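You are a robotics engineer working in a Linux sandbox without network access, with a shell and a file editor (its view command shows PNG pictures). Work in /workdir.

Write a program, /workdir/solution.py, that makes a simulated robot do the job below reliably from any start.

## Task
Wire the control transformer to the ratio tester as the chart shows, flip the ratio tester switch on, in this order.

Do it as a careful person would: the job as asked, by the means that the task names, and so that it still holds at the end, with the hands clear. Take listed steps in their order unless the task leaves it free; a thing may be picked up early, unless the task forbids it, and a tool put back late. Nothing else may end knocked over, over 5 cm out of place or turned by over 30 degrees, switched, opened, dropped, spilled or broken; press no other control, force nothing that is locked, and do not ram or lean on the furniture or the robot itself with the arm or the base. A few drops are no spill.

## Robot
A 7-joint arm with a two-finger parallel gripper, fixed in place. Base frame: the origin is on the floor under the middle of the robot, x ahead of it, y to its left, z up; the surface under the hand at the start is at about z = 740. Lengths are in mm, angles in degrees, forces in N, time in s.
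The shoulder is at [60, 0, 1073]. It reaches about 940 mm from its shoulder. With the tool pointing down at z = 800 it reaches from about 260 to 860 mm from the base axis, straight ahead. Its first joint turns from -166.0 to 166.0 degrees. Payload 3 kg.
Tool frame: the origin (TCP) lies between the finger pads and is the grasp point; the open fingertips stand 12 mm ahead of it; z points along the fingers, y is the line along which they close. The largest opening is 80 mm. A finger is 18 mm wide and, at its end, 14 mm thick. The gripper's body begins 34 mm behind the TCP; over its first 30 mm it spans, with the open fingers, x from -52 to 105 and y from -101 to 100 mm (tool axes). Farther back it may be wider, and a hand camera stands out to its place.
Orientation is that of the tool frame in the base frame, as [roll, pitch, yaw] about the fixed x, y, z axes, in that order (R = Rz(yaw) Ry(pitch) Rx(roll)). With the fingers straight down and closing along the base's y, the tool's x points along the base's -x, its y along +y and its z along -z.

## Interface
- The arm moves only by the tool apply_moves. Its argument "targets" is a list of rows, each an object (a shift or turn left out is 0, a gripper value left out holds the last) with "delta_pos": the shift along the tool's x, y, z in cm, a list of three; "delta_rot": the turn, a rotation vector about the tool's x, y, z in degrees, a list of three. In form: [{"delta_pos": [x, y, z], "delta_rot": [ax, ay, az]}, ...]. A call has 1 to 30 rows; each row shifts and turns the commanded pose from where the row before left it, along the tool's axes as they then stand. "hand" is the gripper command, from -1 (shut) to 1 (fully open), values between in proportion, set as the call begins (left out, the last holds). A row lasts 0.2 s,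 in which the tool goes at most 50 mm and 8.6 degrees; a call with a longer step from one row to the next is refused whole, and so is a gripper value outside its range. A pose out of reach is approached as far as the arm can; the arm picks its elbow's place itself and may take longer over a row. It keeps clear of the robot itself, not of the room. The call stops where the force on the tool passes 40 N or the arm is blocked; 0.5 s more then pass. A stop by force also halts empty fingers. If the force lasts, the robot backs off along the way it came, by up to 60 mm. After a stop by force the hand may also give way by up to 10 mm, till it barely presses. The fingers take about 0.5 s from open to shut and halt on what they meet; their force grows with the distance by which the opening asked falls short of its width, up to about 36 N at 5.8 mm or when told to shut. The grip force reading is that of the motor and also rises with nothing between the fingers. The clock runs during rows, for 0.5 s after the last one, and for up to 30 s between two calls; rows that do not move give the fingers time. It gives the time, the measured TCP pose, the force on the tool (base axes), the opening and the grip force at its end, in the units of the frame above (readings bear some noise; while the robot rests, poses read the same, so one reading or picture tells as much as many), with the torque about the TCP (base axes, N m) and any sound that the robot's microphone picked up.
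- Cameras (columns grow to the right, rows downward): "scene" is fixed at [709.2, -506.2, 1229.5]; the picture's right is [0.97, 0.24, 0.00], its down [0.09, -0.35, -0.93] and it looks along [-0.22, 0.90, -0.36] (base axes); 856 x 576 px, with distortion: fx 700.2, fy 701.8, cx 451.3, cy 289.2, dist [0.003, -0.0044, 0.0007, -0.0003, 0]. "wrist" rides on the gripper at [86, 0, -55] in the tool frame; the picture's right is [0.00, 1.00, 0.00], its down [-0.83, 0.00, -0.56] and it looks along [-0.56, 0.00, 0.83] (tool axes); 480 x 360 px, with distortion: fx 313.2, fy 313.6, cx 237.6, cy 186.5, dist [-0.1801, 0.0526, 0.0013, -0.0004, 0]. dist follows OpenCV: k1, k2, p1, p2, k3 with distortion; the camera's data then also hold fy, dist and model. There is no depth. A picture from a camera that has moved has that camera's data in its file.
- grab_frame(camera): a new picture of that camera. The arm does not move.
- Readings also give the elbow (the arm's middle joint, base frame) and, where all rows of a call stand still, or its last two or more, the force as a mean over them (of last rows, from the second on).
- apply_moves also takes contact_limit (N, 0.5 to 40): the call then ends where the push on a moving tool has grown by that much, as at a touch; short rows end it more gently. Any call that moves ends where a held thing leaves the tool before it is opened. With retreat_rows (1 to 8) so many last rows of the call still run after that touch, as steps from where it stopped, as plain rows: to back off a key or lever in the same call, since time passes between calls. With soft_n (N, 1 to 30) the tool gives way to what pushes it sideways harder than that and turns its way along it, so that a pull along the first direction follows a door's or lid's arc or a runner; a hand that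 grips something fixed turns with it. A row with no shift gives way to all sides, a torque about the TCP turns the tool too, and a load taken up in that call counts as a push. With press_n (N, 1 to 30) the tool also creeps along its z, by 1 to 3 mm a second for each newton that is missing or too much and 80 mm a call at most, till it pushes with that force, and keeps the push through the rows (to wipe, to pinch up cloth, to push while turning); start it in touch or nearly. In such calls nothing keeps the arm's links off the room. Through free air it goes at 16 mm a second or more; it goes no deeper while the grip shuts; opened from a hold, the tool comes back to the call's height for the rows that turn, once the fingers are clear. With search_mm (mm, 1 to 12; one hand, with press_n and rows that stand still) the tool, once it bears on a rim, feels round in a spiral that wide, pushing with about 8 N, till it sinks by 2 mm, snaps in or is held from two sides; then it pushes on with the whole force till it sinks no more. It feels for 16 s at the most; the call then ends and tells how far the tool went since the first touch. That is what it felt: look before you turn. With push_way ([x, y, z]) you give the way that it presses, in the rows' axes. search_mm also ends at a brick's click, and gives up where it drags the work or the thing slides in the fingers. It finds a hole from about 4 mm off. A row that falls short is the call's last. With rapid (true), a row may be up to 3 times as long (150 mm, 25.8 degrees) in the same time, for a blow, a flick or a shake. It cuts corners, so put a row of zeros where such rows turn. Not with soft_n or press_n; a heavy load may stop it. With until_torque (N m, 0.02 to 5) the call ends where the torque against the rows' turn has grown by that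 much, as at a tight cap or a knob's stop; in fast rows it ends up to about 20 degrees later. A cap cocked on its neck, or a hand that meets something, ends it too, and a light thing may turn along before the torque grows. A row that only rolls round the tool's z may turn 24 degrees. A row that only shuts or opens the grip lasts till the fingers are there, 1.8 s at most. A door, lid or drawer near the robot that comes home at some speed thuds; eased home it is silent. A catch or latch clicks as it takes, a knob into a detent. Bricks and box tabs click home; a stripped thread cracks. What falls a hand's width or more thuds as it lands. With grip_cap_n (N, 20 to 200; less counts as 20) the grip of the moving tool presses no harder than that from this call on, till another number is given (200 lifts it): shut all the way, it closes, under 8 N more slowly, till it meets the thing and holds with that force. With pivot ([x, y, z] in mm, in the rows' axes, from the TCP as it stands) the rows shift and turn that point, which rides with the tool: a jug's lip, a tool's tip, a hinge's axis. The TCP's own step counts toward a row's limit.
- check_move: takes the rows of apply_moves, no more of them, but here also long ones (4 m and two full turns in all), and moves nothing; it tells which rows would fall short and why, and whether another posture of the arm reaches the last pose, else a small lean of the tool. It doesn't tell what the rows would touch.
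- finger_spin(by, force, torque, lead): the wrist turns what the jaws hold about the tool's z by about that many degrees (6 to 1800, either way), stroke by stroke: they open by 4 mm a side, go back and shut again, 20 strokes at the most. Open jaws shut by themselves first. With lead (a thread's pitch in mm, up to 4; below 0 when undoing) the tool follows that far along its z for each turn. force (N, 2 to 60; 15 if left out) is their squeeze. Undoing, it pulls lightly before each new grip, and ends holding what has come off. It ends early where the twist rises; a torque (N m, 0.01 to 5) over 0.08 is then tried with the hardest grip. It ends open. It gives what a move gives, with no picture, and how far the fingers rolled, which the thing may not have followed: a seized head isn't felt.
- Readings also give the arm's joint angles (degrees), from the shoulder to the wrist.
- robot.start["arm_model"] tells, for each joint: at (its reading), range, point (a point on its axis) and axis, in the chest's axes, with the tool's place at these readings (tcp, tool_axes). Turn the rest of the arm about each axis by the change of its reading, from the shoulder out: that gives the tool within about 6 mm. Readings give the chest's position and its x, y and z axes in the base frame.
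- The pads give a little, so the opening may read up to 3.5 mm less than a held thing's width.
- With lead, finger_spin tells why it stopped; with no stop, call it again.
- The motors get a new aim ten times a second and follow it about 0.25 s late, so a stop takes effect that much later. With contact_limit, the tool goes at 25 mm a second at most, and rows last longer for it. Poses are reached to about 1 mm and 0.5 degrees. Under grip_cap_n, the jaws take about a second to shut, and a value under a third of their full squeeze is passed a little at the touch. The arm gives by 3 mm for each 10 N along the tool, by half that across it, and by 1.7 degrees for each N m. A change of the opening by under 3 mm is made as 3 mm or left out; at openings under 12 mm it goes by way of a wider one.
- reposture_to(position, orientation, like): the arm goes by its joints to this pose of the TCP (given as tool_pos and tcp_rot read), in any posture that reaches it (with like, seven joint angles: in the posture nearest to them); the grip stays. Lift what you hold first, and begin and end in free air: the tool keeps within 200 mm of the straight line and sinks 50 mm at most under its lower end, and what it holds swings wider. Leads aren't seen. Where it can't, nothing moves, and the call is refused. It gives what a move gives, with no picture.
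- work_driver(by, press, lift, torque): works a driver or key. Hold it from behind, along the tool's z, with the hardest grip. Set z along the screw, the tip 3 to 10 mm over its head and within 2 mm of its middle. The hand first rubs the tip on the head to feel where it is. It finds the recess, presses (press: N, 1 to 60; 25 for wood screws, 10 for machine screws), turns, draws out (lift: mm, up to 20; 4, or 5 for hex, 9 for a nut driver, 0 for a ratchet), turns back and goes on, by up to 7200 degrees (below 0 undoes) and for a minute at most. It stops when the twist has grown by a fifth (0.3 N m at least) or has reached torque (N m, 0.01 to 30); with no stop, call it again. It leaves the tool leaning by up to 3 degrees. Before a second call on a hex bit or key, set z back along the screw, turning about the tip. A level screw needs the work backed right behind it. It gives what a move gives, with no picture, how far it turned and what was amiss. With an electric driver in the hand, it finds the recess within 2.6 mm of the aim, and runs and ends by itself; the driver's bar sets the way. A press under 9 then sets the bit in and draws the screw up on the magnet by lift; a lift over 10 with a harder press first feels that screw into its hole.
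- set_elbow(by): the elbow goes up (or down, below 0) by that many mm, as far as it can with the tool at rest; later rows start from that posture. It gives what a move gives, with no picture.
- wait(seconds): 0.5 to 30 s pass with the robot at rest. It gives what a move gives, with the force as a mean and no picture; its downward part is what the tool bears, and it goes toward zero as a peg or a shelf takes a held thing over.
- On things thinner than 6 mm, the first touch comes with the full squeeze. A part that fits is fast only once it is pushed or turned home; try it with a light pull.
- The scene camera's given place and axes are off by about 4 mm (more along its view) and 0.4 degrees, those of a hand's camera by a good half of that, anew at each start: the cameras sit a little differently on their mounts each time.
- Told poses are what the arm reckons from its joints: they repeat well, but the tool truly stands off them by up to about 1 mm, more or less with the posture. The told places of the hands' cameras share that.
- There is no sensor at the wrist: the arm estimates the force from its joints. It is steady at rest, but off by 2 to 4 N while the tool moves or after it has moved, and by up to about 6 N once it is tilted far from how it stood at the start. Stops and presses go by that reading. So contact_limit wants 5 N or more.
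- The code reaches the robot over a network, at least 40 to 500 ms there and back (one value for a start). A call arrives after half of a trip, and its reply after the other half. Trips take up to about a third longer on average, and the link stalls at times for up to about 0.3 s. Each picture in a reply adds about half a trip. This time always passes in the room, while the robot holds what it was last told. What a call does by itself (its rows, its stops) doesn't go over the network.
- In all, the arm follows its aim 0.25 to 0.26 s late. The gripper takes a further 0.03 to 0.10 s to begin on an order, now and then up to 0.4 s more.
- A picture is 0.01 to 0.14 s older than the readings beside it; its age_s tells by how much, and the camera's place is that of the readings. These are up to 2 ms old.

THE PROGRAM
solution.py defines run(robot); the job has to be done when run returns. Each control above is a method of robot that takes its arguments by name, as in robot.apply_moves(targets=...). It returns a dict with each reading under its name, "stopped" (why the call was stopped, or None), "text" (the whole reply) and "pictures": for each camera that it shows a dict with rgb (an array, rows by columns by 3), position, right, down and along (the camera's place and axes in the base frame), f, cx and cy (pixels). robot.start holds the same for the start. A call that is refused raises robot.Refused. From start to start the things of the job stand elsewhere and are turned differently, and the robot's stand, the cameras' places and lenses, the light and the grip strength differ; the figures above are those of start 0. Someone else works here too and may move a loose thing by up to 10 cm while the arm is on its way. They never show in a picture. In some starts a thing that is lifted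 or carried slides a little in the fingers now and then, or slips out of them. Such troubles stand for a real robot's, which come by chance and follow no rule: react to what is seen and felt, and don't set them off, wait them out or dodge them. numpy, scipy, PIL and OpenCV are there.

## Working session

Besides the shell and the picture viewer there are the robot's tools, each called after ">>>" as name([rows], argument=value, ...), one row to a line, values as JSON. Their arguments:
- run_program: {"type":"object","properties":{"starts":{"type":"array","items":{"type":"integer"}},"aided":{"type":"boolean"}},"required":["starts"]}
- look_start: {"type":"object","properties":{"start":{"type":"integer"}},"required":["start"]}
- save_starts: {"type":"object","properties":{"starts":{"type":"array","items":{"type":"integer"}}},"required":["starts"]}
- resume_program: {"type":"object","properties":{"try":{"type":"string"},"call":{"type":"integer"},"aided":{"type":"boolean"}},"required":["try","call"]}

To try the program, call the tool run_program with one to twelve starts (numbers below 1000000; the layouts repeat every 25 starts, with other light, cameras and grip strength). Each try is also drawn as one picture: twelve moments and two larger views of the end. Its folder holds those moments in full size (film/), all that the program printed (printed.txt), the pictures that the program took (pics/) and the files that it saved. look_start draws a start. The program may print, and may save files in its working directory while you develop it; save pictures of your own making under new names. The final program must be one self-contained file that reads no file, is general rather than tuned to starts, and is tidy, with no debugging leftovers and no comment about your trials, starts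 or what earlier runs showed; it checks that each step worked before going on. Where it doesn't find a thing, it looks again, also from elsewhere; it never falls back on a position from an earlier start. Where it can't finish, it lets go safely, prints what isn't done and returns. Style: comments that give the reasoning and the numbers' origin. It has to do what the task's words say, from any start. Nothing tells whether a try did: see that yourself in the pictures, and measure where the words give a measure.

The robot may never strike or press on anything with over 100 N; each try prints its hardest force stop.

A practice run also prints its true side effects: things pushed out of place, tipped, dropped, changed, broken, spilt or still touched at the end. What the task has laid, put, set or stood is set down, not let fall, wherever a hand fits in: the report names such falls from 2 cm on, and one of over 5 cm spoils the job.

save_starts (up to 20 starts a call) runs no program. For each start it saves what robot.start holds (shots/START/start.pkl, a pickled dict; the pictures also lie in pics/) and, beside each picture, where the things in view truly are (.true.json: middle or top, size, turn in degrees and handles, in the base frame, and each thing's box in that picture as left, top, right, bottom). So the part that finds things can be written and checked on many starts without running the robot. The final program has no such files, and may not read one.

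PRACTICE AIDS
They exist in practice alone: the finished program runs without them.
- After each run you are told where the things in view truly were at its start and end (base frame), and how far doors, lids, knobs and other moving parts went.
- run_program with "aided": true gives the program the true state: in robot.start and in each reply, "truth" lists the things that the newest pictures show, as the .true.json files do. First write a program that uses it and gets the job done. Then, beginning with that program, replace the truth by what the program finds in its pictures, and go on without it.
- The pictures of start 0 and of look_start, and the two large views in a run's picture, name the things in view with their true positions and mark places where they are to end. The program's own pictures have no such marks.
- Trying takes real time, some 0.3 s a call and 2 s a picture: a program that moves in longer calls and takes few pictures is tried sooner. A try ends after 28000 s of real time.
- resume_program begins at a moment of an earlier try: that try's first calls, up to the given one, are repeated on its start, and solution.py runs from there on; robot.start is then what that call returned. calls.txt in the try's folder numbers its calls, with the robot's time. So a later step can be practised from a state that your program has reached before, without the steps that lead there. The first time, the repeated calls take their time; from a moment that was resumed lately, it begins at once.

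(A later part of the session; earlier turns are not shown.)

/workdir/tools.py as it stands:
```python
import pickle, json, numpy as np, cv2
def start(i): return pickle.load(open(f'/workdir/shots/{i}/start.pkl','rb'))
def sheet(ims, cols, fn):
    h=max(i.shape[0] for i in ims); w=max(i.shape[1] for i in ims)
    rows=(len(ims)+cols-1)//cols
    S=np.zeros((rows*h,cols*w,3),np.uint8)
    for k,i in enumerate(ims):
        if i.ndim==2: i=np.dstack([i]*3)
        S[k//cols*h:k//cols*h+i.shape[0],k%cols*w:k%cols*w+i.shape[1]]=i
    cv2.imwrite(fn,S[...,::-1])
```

View /workdir/v/sc8.png

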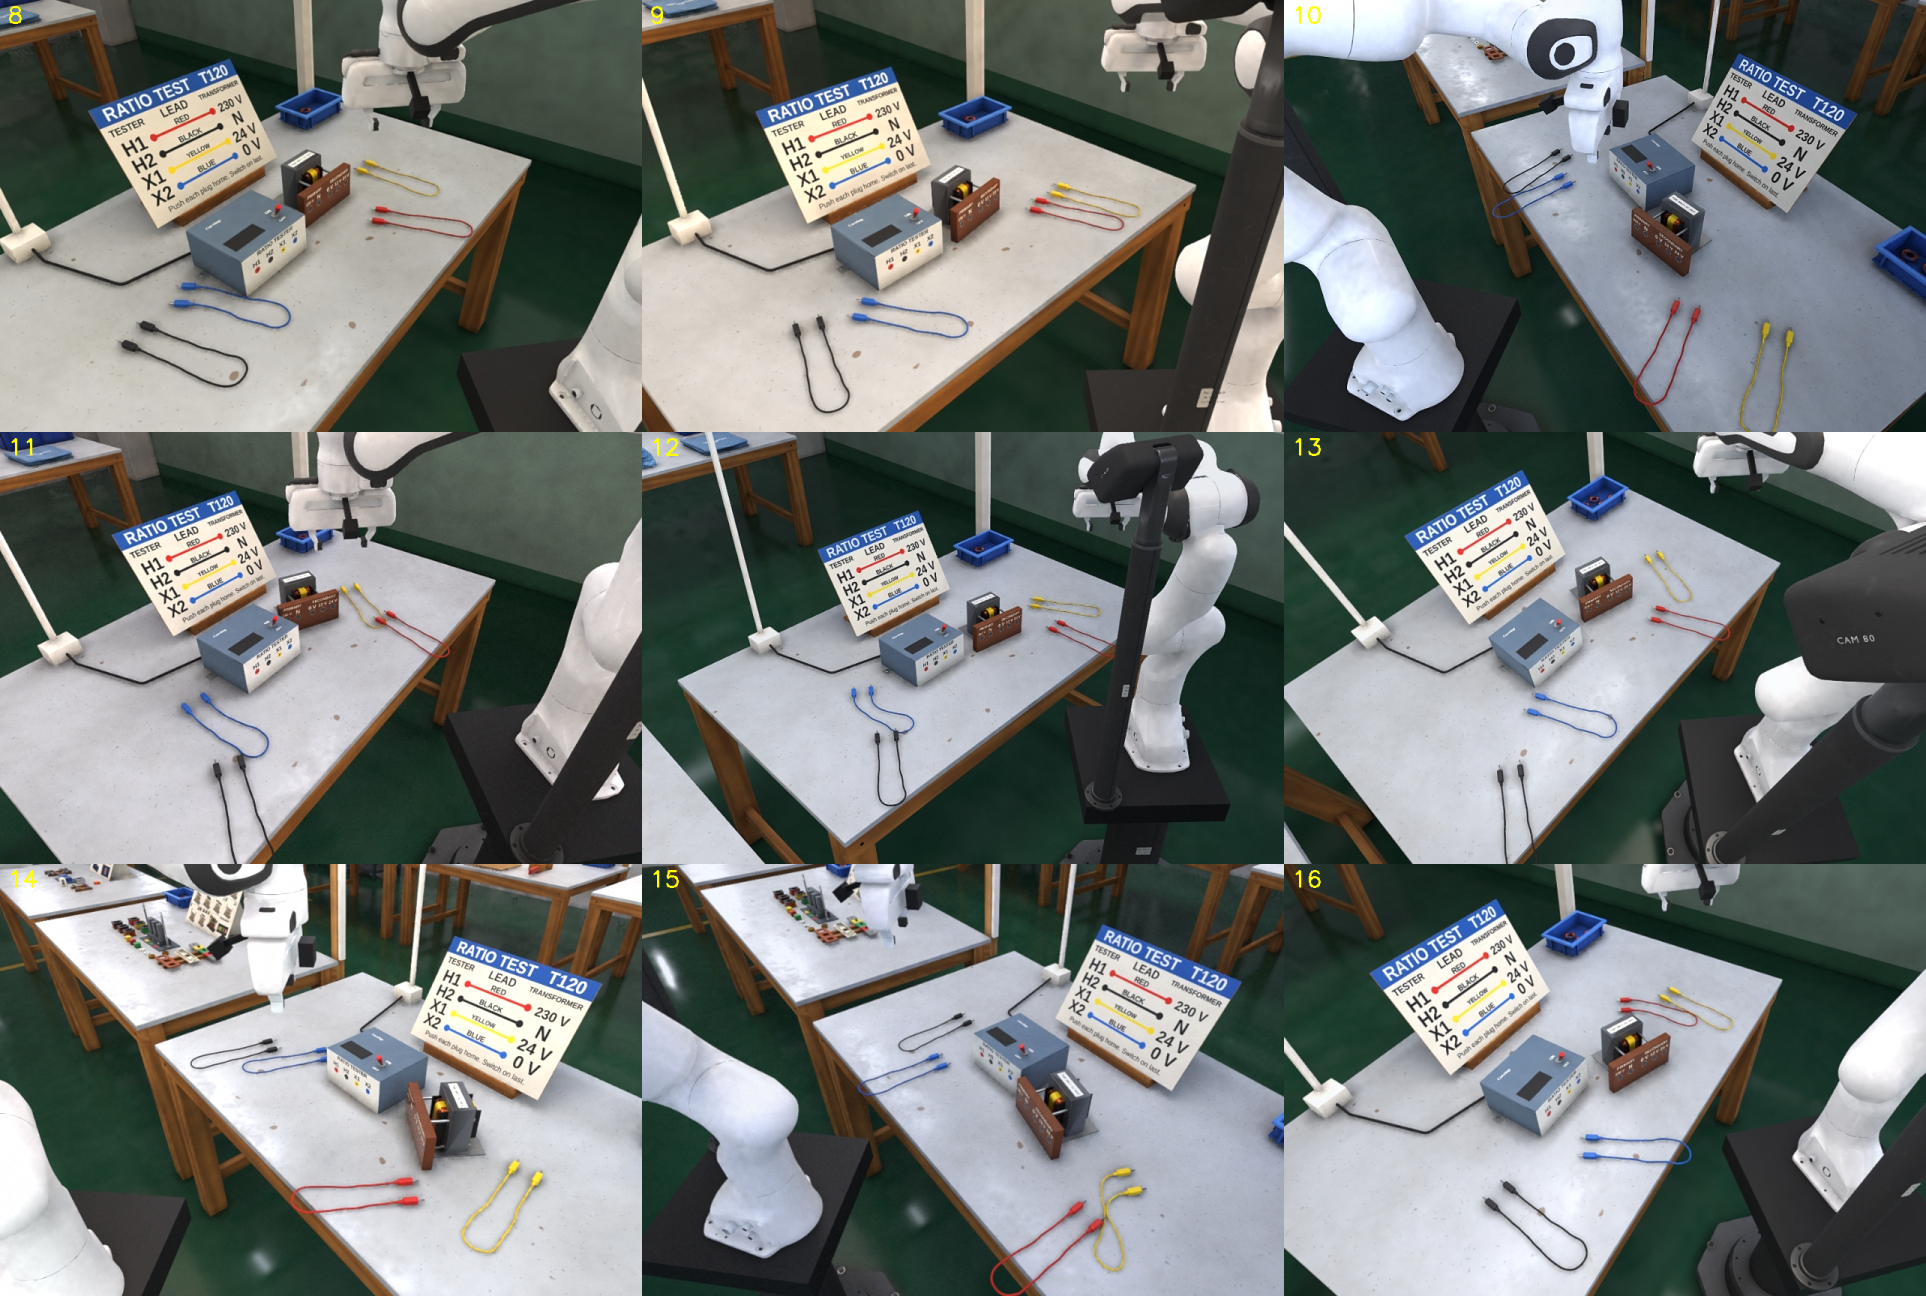

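View /workdir/v/sc17.png

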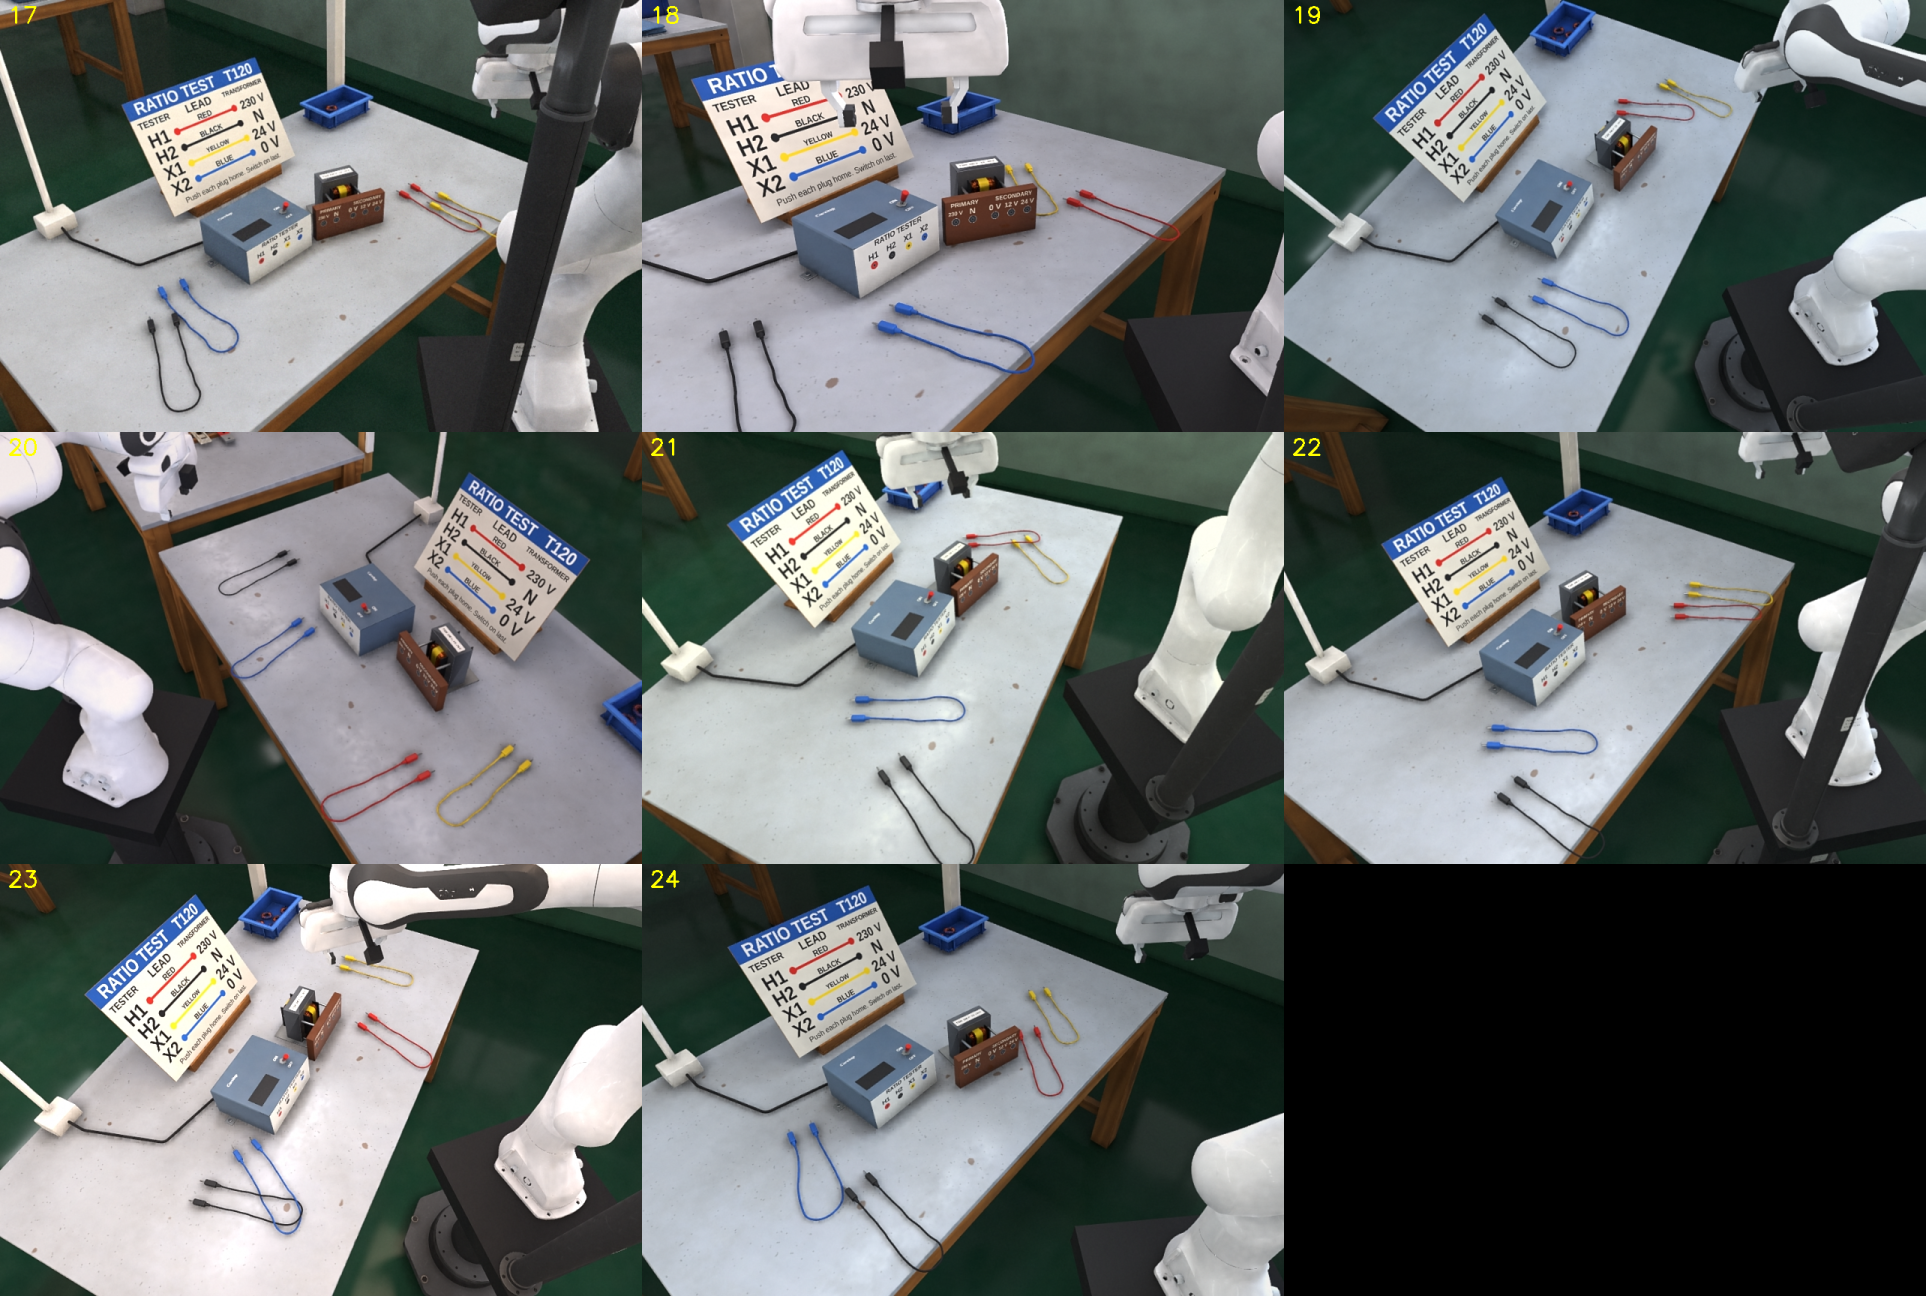

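```bash
cd /workdir; python3 -c "
from tools import *
for i in range(25):
    for c in ('scene','wrist'):
        for t in json.load(open(f'shots/{i}/pics/000_{c}.true.json'))['things']:
            if 'transf' in t['name']: print(i,c,t)
im=start(3)['pictures']['scene']['rgb']
cv2.imwrite('v/a.png',cv2.resize(im[200:560,150:650],None,fx=3,fy=3,interpolation=cv2.INTER_CUBIC)[...,::-1])
"
```

```text
1 scene {'name': 'control transformer', 'centre': [539.0, 271.0, 802.0], 'size': [190.0, 150.0, 124.0], 'yaw': -64.0, 'tilt': 0, 'foot_top_z': [740.0, 864.0], 'box': [415, 174, 515, 277]}
1 wrist {'name': 'control transformer', 'centre': [539.0, 271.0, 802.0], 'size': [190.0, 150.0, 124.0], 'yaw': -64.0, 'tilt': 0, 'foot_top_z': [740.0, 864.0], 'box': [286, 79, 444, 229]}
2 scene {'name': 'control transformer', 'centre': [547.0, 384.0, 802.0], 'size': [190.0, 150.0, 124.0], 'yaw': -43.0, 'tilt': 0, 'foot_top_z': [740.0, 864.0], 'box': [372, 143, 475, 253]}
2 wrist {'name': 'control transformer', 'centre': [547.0, 384.0, 802.0], 'size': [190.0, 150.0, 124.0], 'yaw': -43.0, 'tilt': 0, 'foot_top_z': [740.0, 864.0], 'box': [233, 45, 363, 188]}
4 scene {'name': 'control transformer', 'centre': [611.0, -11.0, 802.0], 'size': [190.0, 150.0, 124.0], 'yaw': -96.0, 'tilt': 0, 'foot_top_z': [740.0, 864.0], 'box': [473, 241, 563, 333]}
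4 wrist {'name': 'control transformer', 'centre': [611.0, -11.0, 802.0], 'size': [190.0, 150.0, 124.0], 'yaw': -96.0, 'tilt': 0, 'foot_top_z': [740.0, 864.0], 'box': [174, 129, 300, 232]}
6 scene {'name': 'control transformer', 'centre': [563.0, 449.0, 802.0], 'size': [190.0, 150.0, 124.0], 'yaw': -67.0, 'tilt': 0, 'foot_top_z': [740.0, 864.0], 'box': [392, 185, 490, 285]}
6 wrist {'name': 'control transformer', 'centre': [563.0, 449.0, 802.0], 'size': [190.0, 150.0, 124.0], 'yaw': -67.0, 'tilt': 0, 'foot_top_z': [740.0, 864.0], 'box': [265, 81, 427, 234]}
7 scene {'name': 'control transformer', 'centre': [595.0, 365.0, 802.0], 'size': [190.0, 150.0, 124.0], 'yaw': -74.0, 'tilt': 0, 'foot_top_z': [740.0, 864.0], 'box': [400, 191, 505, 297]}
7 wrist {'name': 'control transformer', 'centre': [595.0, 365.0, 802.0], 'size': [190.0, 150.0, 124.0], 'yaw': -74.0, 'tilt': 0, 'foot_top_z': [740.0, 864.0], 'box': [242, 103, 374, 224]}
10 scene {'name': 'control transformer', 'centre': [500.0, 483.0, 802.0], 'size': [190.0, 150.0, 124.0], 'yaw': -36.0, 'tilt': 0, 'foot_top_z': [740.0, 864.0], 'box': [463, 254, 570, 369]}
10 wrist {'name': 'control transformer', 'centre': [500.0, 483.0, 802.0], 'size': [190.0, 150.0, 124.0], 'yaw': -36.0, 'tilt': 0, 'foot_top_z': [740.0, 864.0], 'box': [252, 83, 392, 242]}
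16 scene {'name': 'control transformer', 'centre': [458.0, 393.0, 802.0], 'size': [190.0, 150.0, 124.0], 'yaw': -66.0, 'tilt': 0, 'foot_top_z': [740.0, 864.0], 'box': [411, 198, 516, 306]}
16 wrist {'name': 'control transformer', 'centre': [458.0, 393.0, 802.0], 'size': [190.0, 150.0, 124.0], 'yaw': -66.0, 'tilt': 0, 'foot_top_z': [740.0, 864.0], 'box': [258, -15, 417, 101]}
21 scene {'name': 'control transformer', 'centre': [573.0, 346.0, 802.0], 'size': [190.0, 150.0, 124.0], 'yaw': -56.0, 'tilt': 0, 'foot_top_z': [740.0, 864.0], 'box': [380, 145, 476, 248]}
21 wrist {'name': 'control transformer', 'centre': [573.0, 346.0, 802.0], 'size': [190.0, 150.0, 124.0], 'yaw': -56.0, 'tilt': 0, 'foot_top_z': [740.0, 864.0], 'box': [108, 125, 238, 255]}
23 scene {'name': 'control transformer', 'centre': [636.0, 396.0, 802.0], 'size': [190.0, 150.0, 124.0], 'yaw': -44.0, 'tilt': 0, 'foot_top_z': [740.0, 864.0], 'box': [366, 162, 455, 263]}
23 wrist {'name': 'control transformer', 'centre': [636.0, 396.0, 802.0], 'size': [190.0, 150.0, 124.0], 'yaw': -44.0, 'tilt': 0, 'foot_top_z': [740.0, 864.0], 'box': [204, 100, 327, 240]}
```

View /workdir/v/a.png

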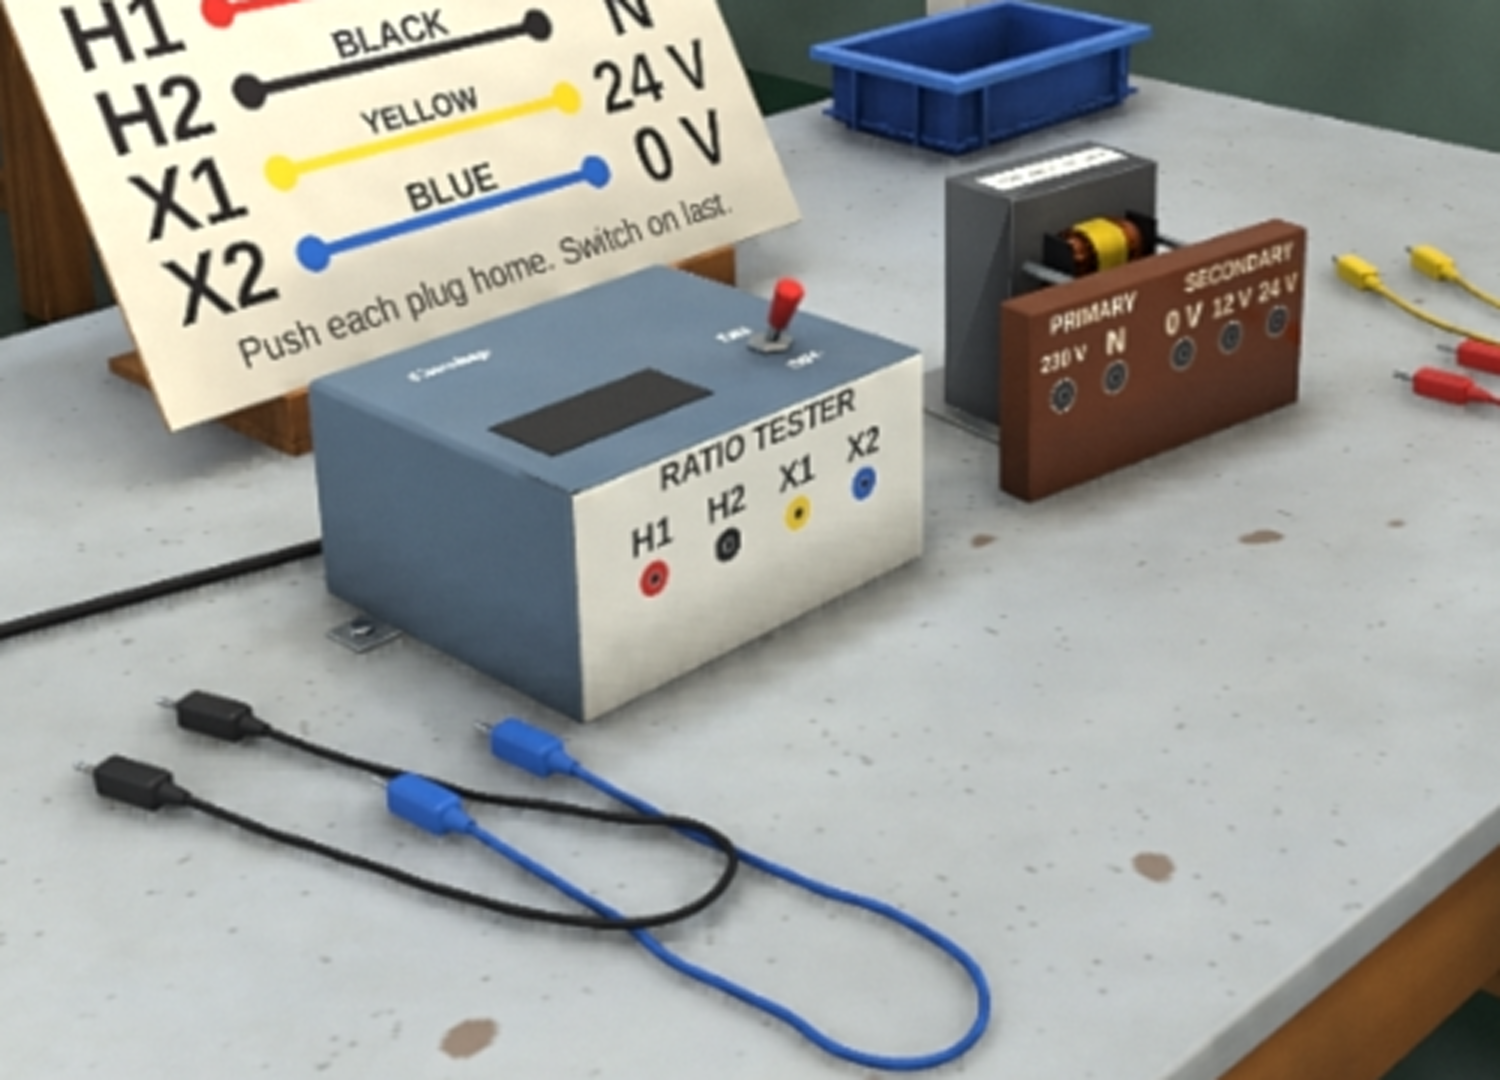

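```bash
cd /workdir; cat > base.py <<'E'
import numpy as np, cv2, pickle
from scipy.spatial.transform import Rotation as Rot
def pose_of(r):
    return np.array(r['tool_pos'],float), Rot.from_euler('xyz',r['tcp_rot'],degrees=True).as_matrix()
def tool_B(head,tilt):
    """camera on the far side; heading = way the fingers lean"""
    h=np.radians(head); t=np.radians(tilt)
    f=np.array([np.cos(h),np.sin(h),0]); u=np.array([0,0,1.])
    z=np.sin(t)*f-np.cos(t)*u; x=np.cos(t)*f+np.sin(t)*u
    return np.column_stack([x,np.cross(z,x),z])
class Arm:
    def __init__(s,robot):
        s.r=robot; s.last=robot.start; s.n=0; s.log=[]
    def go(s,p,R,step=45,rot=8,**kw):
        p0,R0=pose_of(s.last)
        rv=Rot.from_matrix(R0.T@R).as_rotvec()
        n=int(max(1,np.ceil(np.linalg.norm(p-p0)/step),np.ceil(np.degrees(np.linalg.norm(rv))/rot)))
        rows=[]; Rk=R0
        for k in range(n):
            rows.append(dict(delta_pos=list(Rk.T@(p-p0)/n/10),delta_rot=list(np.degrees(rv)/n)))
            Rk=Rk@Rot.from_rotvec(rv/n).as_matrix()
        for k in range(0,n,30):
            s.last=s.r.apply_moves(targets=rows[k:k+30],**kw)
        print('go',np.round(p,1),'->',s.last['tool_pos'],s.last['tcp_rot'],s.last['joint angles'],s.last['stopped'],s.last['ft_force'],s.last['time'],list(s.last.get('pictures',{})))
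        return s.last
    def rep(s,p,R,like=None):
        kw={} if like is None else dict(like=[float(a) for a in like])
        s.last=s.r.reposture_to(position=[float(a) for a in p],orientation=[float(a) for a in Rot.from_matrix(R).as_euler('xyz',degrees=True)],**kw)
        print('rep',np.round(p,1),'->',s.last['tool_pos'],s.last['tcp_rot'],s.last['joint angles'],s.last['stopped'],s.last['time'])
    def pic(s,cam='wrist'):
        r=s.r.grab_frame(camera=cam); s.log.append(r); return r
    def save(s): pickle.dump(s.log,open('log.pkl','wb'))
E
cat base.py > solution.py; cat >> solution.py <<'E'
def run(robot):
    A=Arm(robot); P=np.array
    sc=robot.start['pictures']['scene']
    d=sc['along'].copy(); head=np.degrees(np.arctan2(d[1],d[0]))
    p=sc['position']+430*d+P([0,0,-30.])
    print(p,head)
    r=A.go(P([300,450,1100.]),tool_B(180,0)); print(r['text']); print(r.keys())
    y=d; x=-sc['right']; z=np.cross(x,y)
    if z[2]>0: y=-y; z=-z
    R=np.column_stack([x,y,z])
    A.go(p,R); r=A.pic('scene'); print(r['text'])
    A.go(p,R,hand=-1); A.pic('scene'); A.pic()
    R2=R@Rot.from_euler('z',-90,degrees=True).as_matrix()
    A.go(p,R2,hand=-0.67); A.pic('scene'); A.pic()
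    A.go(P([400,100,1100.]),tool_B(180,0),hand=1)
    A.pic()
    A.rep(P([400,100,1100.]),tool_B(0,35),like=[10,-10,0,110,0,110,-170])
    A.pic()
    for p,h,t in [([400,220,900],0,70),([450,220,830],0,70),([400,0,900],0,70),([420,0,830],0,70),([450,0,950],0,35),([550,200,950],0,35),([500,400,850],0,35),([470,-200,850],0,35)]:
        A.go(P(p,float),tool_B(h,t)); A.pic()
    A.pic('scene')
    A.save()
E
```

```text
(no output)
```

>>> run_program(starts=[3], aided=true)

```text
start 3: the program ran to its end; ended at 30 s after 30 calls; force stops 0; side effects: none; picture: runs/003_start3/film.png
truly, at the start (base frame, mm): red test lead middle [383.0, -224.0, 742.0]; red plug middle [517.0, -190.0, 746.0], turned -86.0 degrees; red plug middle [520.0, -240.0, 746.0], turned -86.0 degrees; black test lead middle [558.0, 402.0, 744.0]; black plug middle [677.0, 467.0, 746.0], turned -74.0 degrees; black plug middle [697.0, 420.0, 746.0], turned -73.0 degrees; yellow test lead middle [502.0, -294.0, 742.0]; yellow plug middle [643.0, -310.0, 746.0], turned -118.0 degrees; yellow plug middle [619.0, -354.0, 746.0], turned -118.0 degrees; blue test lead middle [452.0, 372.0, 742.0]; blue plug middle [586.0, 404.0, 746.0], turned -87.0 degrees; blue plug middle [589.0, 354.0, 746.0], turned -85.0 degrees; ratio tester switch middle [630.0, 170.0, 862.0], turned to -25.0 degrees (shut -25.0, open 25.0)
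truly, at the end (base frame, mm): red test lead middle [383.0, -224.0, 742.0]; red plug middle [517.0, -190.0, 746.0], turned -86.0 degrees; black test lead middle [558.0, 402.0, 744.0]; black plug middle [677.0, 467.0, 746.0], turned -74.0 degrees; black plug middle [697.0, 420.0, 746.0], turned -73.0 degrees; yellow test lead middle [502.0, -294.0, 742.0]; yellow plug middle [643.0, -310.0, 746.0], turned -118.0 degrees; yellow plug middle [619.0, -354.0, 746.0], turned -118.0 degrees; blue test lead middle [452.0, 372.0, 742.0]; blue plug middle [586.0, 404.0, 746.0], turned -87.0 degrees; blue plug middle [589.0, 354.0, 746.0], turned -85.0 degrees; ratio tester switch middle [630.0, 170.0, 862.0], turned to -25.0 degrees (shut -25.0, open 25.0); control transformer middle [652.0, -51.0, 802.0], turned -97.0 degrees
truly, parts that move: ratio tester switch turns from -25 (shut) to 25 (open) degrees: -25 at the start, -25 to -25 on the way, -25 at the end
 2.5
tool_pos: [300.9, 449.0, 1099.8]
tcp_rot: [-180.0, 0.0, -180.0]
ft_force: [1.1, 1.1, 0.0]
ft_torque: [-0.08, 0.19, 0.22]
width: 79.9
finger_force: 0.1
joint angles: [40.0, -8.3, 20.8, 123.2, 3.3, 64.6, 59.2]
elbow: [64.9, 41.8, 1397.0]
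joints allow a turn about the tool's z of: [60.0, -270.0]
chest position: [0.0, 0.1, 1073.0]
chest axes: [[1.0, 0.0, 0.0], [0.0, 1.0, 0.0], [0.0, 0.0, 1.0]]
dict_keys(['stopped', 'text', 'time', 'tool_pos', 'tcp_rot', 'ft_force', 'ft_torque', 'width', 'finger_force', 'joint angles', 'elbow', "joints allow a turn about the tool's z of", 'chest position', 'chest axes', 'truth', 'pictures'])
go [ 212.   549.6 1048.1] -> [247.1, 509.7, 1069.1] [-168.1, -6.5, 98.2] [-30.8, -33.1, 84.7, 116.1, 47.0, 78.3, 118.0] None [0.9, 0.6, 0.0] 7.7 []
taken
go [ 212.   549.6 1048.1] -> [247.0, 509.5, 1069.0] [-168.1, -6.4, 97.7] [-30.7, -33.2, 84.6, 116.2, 47.2, 78.2, 118.4] None [1.2, 1.0, 0.1] 8.6 []
go [ 212.   549.6 1048.1] -> [211.8, 549.8, 1048.5] [-179.9, -19.9, 131.8] [-26.4, -24.1, 90.3, 120.9, 50.2, 61.1, 87.3] None [1.1, -0.2, 0.2] 10.4 []
go [ 400.  100. 1100.] -> [398.6, 100.1, 1100.2] [179.8, -0.1, 179.9] [-6.9, -38.9, 20.2, 148.3, 13.6, 69.5, 4.3] None [1.7, -0.1, -0.3] 13.5 []
rep [ 400.  100. 1100.] -> [400.7, 99.9, 1099.7] [179.8, -35.1, 0.2] [47.6, -60.4, -28.3, 167.4, -56.4, 48.3, -122.9] None 17.4
go [400. 220. 900.] -> [398.8, 221.7, 900.2] [-178.8, -69.9, -0.8] [60.3, -2.6, -11.8, 165.0, -125.2, 59.3, -15.1] None [1.2, 0.1, 3.1] 19.3 []
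go [450. 220. 830.] -> [450.6, 218.3, 829.9] [179.9, -70.2, -0.1] [56.8, 17.7, -12.9, 154.3, -133.4, 61.5, -3.7] None [2.3, 0.5, 3.5] 20.4 []
go [400.   0. 900.] -> [405.5, 28.8, 892.0] [-180.0, -70.0, -0.1] [-48.3, -64.2, 108.2, 173.9, -162.7, 38.7, 70.5] None [1.6, 0.5, 2.3] 25.0 []
go [420.   0. 830.] -> [420.8, -0.7, 829.8] [179.1, -70.1, 0.6] [-67.2, -69.1, 125.4, 168.6, -153.6, 51.9, 70.2] None [1.7, 0.8, 1.9] 26.1 []
go [450.   0. 950.] -> [423.0, 0.6, 841.7] [179.8, -66.3, 0.0] [-65.8, -66.9, 119.5, 169.5, -163.4, 49.6, 72.7] None [1.6, 0.8, 2.0] 27.0 []
go [550. 200. 950.] -> [423.9, 2.1, 842.9] [179.8, -66.4, 0.0] [-61.4, -73.9, 122.5, 168.7, -163.3, 46.7, 81.5] None [1.4, 0.1, 2.4] 28.0 []
go [500. 400. 850.] -> [425.5, 4.9, 843.9] [179.7, -66.3, 0.1] [-64.4, -68.1, 119.3, 169.0, -163.7, 48.1, 74.1] None [1.0, -0.2, 2.7] 28.9 []
go [ 470. -200.  850.] -> [425.5, 3.4, 843.8] [179.7, -66.4, 0.1] [-62.7, -71.5, 120.9, 168.8, -163.7, 47.3, 78.4] None [1.3, -0.2, 2.5] 29.9 []
```

```bash
cd /workdir; ls runs/003_start3 runs/003_start3/pics; cat runs/003_start3/calls.txt | head -20; python3 -c "
from tools import *
L=pickle.load(open('runs/003_start3/log.pkl','rb'))
print([list(r['pictures']) for r in L]); print(L[0].keys()); print(L[2].keys())
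sheet([r['pictures']['scene']['rgb'] for r in L if 'scene' in r['pictures']],2,'v/a.png')
sheet([r['pictures']['wrist']['rgb'] for r in L if 'wrist' in r['pictures']][:9],3,'v/b.png')
"
```

```text
runs/003_start3:
calls.txt
film
film.png
log.pkl
pics
printed.txt
solution.py

runs/003_start3/pics:
000_scene.json
000_scene.png
000_wrist.json
000_wrist.png
004_scene.json
004_scene.png
006_scene.json
006_scene.png
007_wrist.json
007_wrist.png
009_scene.json
009_scene.png
010_wrist.json
010_wrist.png
012_wrist.json
012_wrist.png
015_wrist.json
015_wrist.png
017_wrist.json
017_wrist.png
019_wrist.json
019_wrist.png
022_wrist.json
022_wrist.png
024_wrist.json
024_wrist.png
026_wrist.json
026_wrist.png
028_wrist.json
028_wrist.png
030_wrist.json
030_wrist.png
032_wrist.json
032_wrist.png
033_scene.json
033_scene.png
1 2.5 s apply_moves
2 7.7 s apply_moves
3 7.8 s grab_frame
4 8.6 s apply_moves
5 8.7 s grab_frame
6 8.8 s grab_frame
7 10.4 s apply_moves
8 10.5 s grab_frame
9 10.7 s grab_frame
10 13.5 s apply_moves
11 13.6 s grab_frame
12 17.4 s reposture_to
13 17.4 s grab_frame
14 19.3 s apply_moves
15 19.4 s grab_frame
16 20.4 s apply_moves
17 20.5 s grab_frame
18 25.0 s apply_moves
19 25.1 s grab_frame
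20 26.1 s apply_moves
[['scene'], ['scene'], ['wrist'], ['scene'], ['wrist'], ['wrist'], ['wrist'], ['wrist'], ['wrist'], ['wrist'], ['wrist'], ['wrist'], ['wrist'], ['wrist'], ['wrist'], ['scene']]
dict_keys(['stopped', 'text', 'taken', 'truth', 'pictures'])
dict_keys(['stopped', 'text', 'taken', 'truth', 'pictures'])
```

View /workdir/v/a.png

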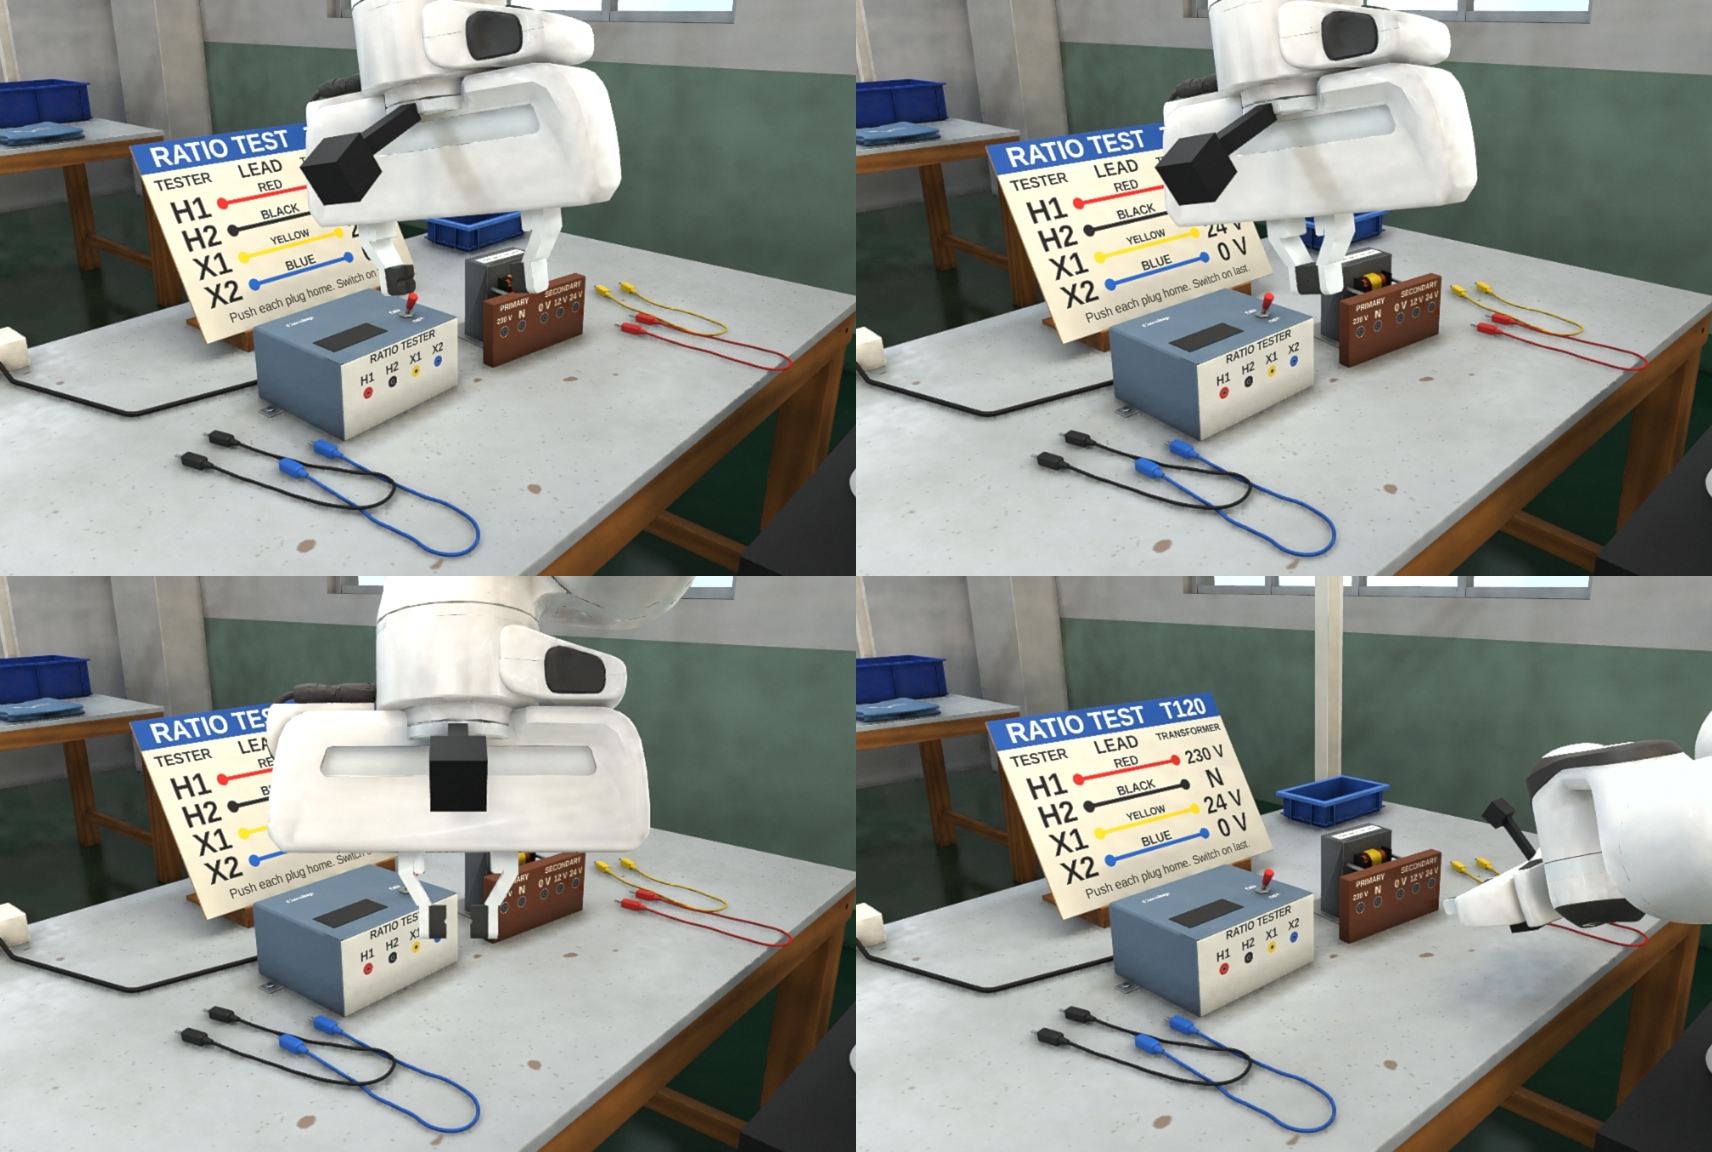

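View /workdir/v/b.png

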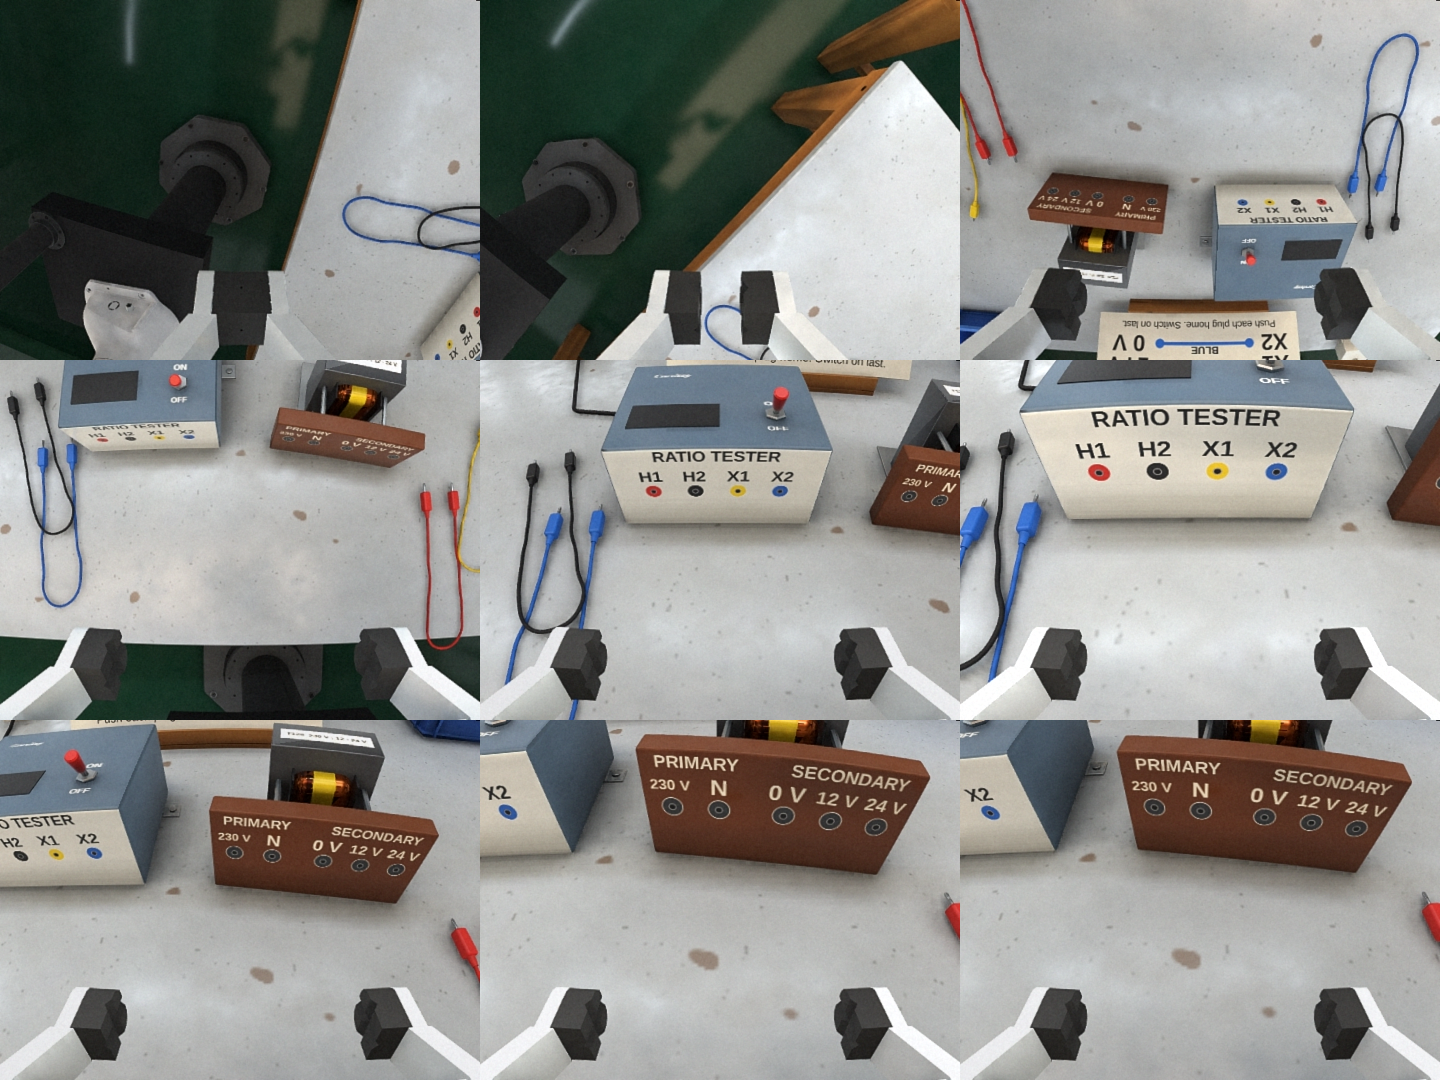

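```bash
cd /workdir; cat >> tools.py <<'E'
class Cam:
    def __init__(s,p):
        s.rgb=p['rgb']; s.c=np.array(p['position'],float)
        R=np.array([p['right'],p['down'],p['along']],float); U,_,V=np.linalg.svd(R); s.R=U@V
        s.K=np.array([[p['f'],0,p['cx']],[0,p.get('fy',p['f']),p['cy']],[0,0,1.]]); s.d=np.array(p.get('dist',np.zeros(5)),float)
    def project(s,P):
        P=np.asarray(P,float); Q=(P-s.c)@s.R.T
        x=Q[...,0]/Q[...,2]; y=Q[...,1]/Q[...,2]; k1,k2,p1,p2,k3=s.d; r=x*x+y*y; g=1+r*(k1+r*(k2+r*k3))
        return np.stack([s.K[0,0]*(x*g+2*p1*x*y+p2*(r+2*x*x))+s.K[0,2],s.K[1,1]*(y*g+p1*(r+2*y*y)+2*p2*x*y)+s.K[1,2]],-1)
    def ray(s,uv):
        n=cv2.undistortPointsIter(np.array(uv,float).reshape(-1,1,2),s.K,s.d,None,None,(3,50,1e-9)).reshape(-1,2)
        d=np.c_[n,np.ones(len(n))]@s.R; return d/np.linalg.norm(d,axis=1)[:,None]
    def plane(s,o,ex,ey,xs,ys):
        P=np.asarray(o,float)+xs[None,:,None]*np.asarray(ex,float)+ys[:,None,None]*np.asarray(ey,float)
        uv=s.project(P).astype(np.float32)
        return cv2.remap(s.rgb,uv[...,0],uv[...,1],cv2.INTER_CUBIC)
def tri(cams,uvs):
    A=np.zeros((3,3)); b=np.zeros(3)
    for c,uv in zip(cams,uvs):
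        d=c.ray(uv)[0]; M=np.eye(3)-np.outer(d,d); A+=M; b+=M@c.c
    return np.linalg.solve(A,b)
def save(fn,im,k=1):
    if k!=1: im=cv2.resize(im,None,fx=k,fy=k,interpolation=cv2.INTER_CUBIC)
    cv2.imwrite(fn,im[...,::-1] if im.ndim==3 else im)
E
python3 -c "
from tools import *
L=pickle.load(open('runs/003_start3/log.pkl','rb'))
W=[Cam(r['pictures']['wrist']) for r in L if 'wrist' in r['pictures']]
print({k:v for k,v in L[2]['pictures']['wrist'].items() if k!='rgb'}, L[2]['taken'])
print('H1',tri([W[2],W[3],W[4],W[5]],[(361,202),(102,80),(174,131),(139,112)]))
print('X2',tri([W[2],W[3],W[4],W[5],W[6]],[(282,202),(188,77),(300,131),(316,112),(94,133)]))
print('230',tri([W[2],W[4],W[6],W[7]],[(194,202),(428,136),(234,132),(192,86)]))
print('24',tri([W[2],W[6],W[7]],[(93,191),(396,149),(396,107)]))
xs=np.arange(-120,120,.25); zs=np.arange(860,730,-.25)
a=W[5].plane([600,220,0],[0,-1,0],[0,0,1],xs,zs)
h=np.radians(-7); f=np.array([np.cos(h),np.sin(h),0]); r=np.array([np.sin(h),-np.cos(h),0])
b=W[7].plane(np.array([652,-51,0])-75*f,r,[0,0,1],xs,zs)
sheet([a,b],1,'v/a.png')
"
```

```text
{'position': array([ 247.9,  588.7, 1132.6]), 'right': array([ 0.9662,  0.1539, -0.2068]), 'down': array([ 0.2342, -0.8596,  0.4542]), 'along': array([-0.1078, -0.4874, -0.8666]), 'f': 313.2, 'cx': 237.6, 'cy': 186.5, 'fy': 313.6, 'dist': array([-0.1801,  0.0526,  0.0013, -0.0004,  0.    ]), 'model': 'radial', 'age_s': 0.033} 
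H1 [589.01759511 284.33232924 790.99706863]
X2 [588.86615245 164.44413452 790.45424772]
230 [587.8637392   32.84526761 789.81458228]
24 [ 568.87882502 -115.93753602  789.49721929]
```

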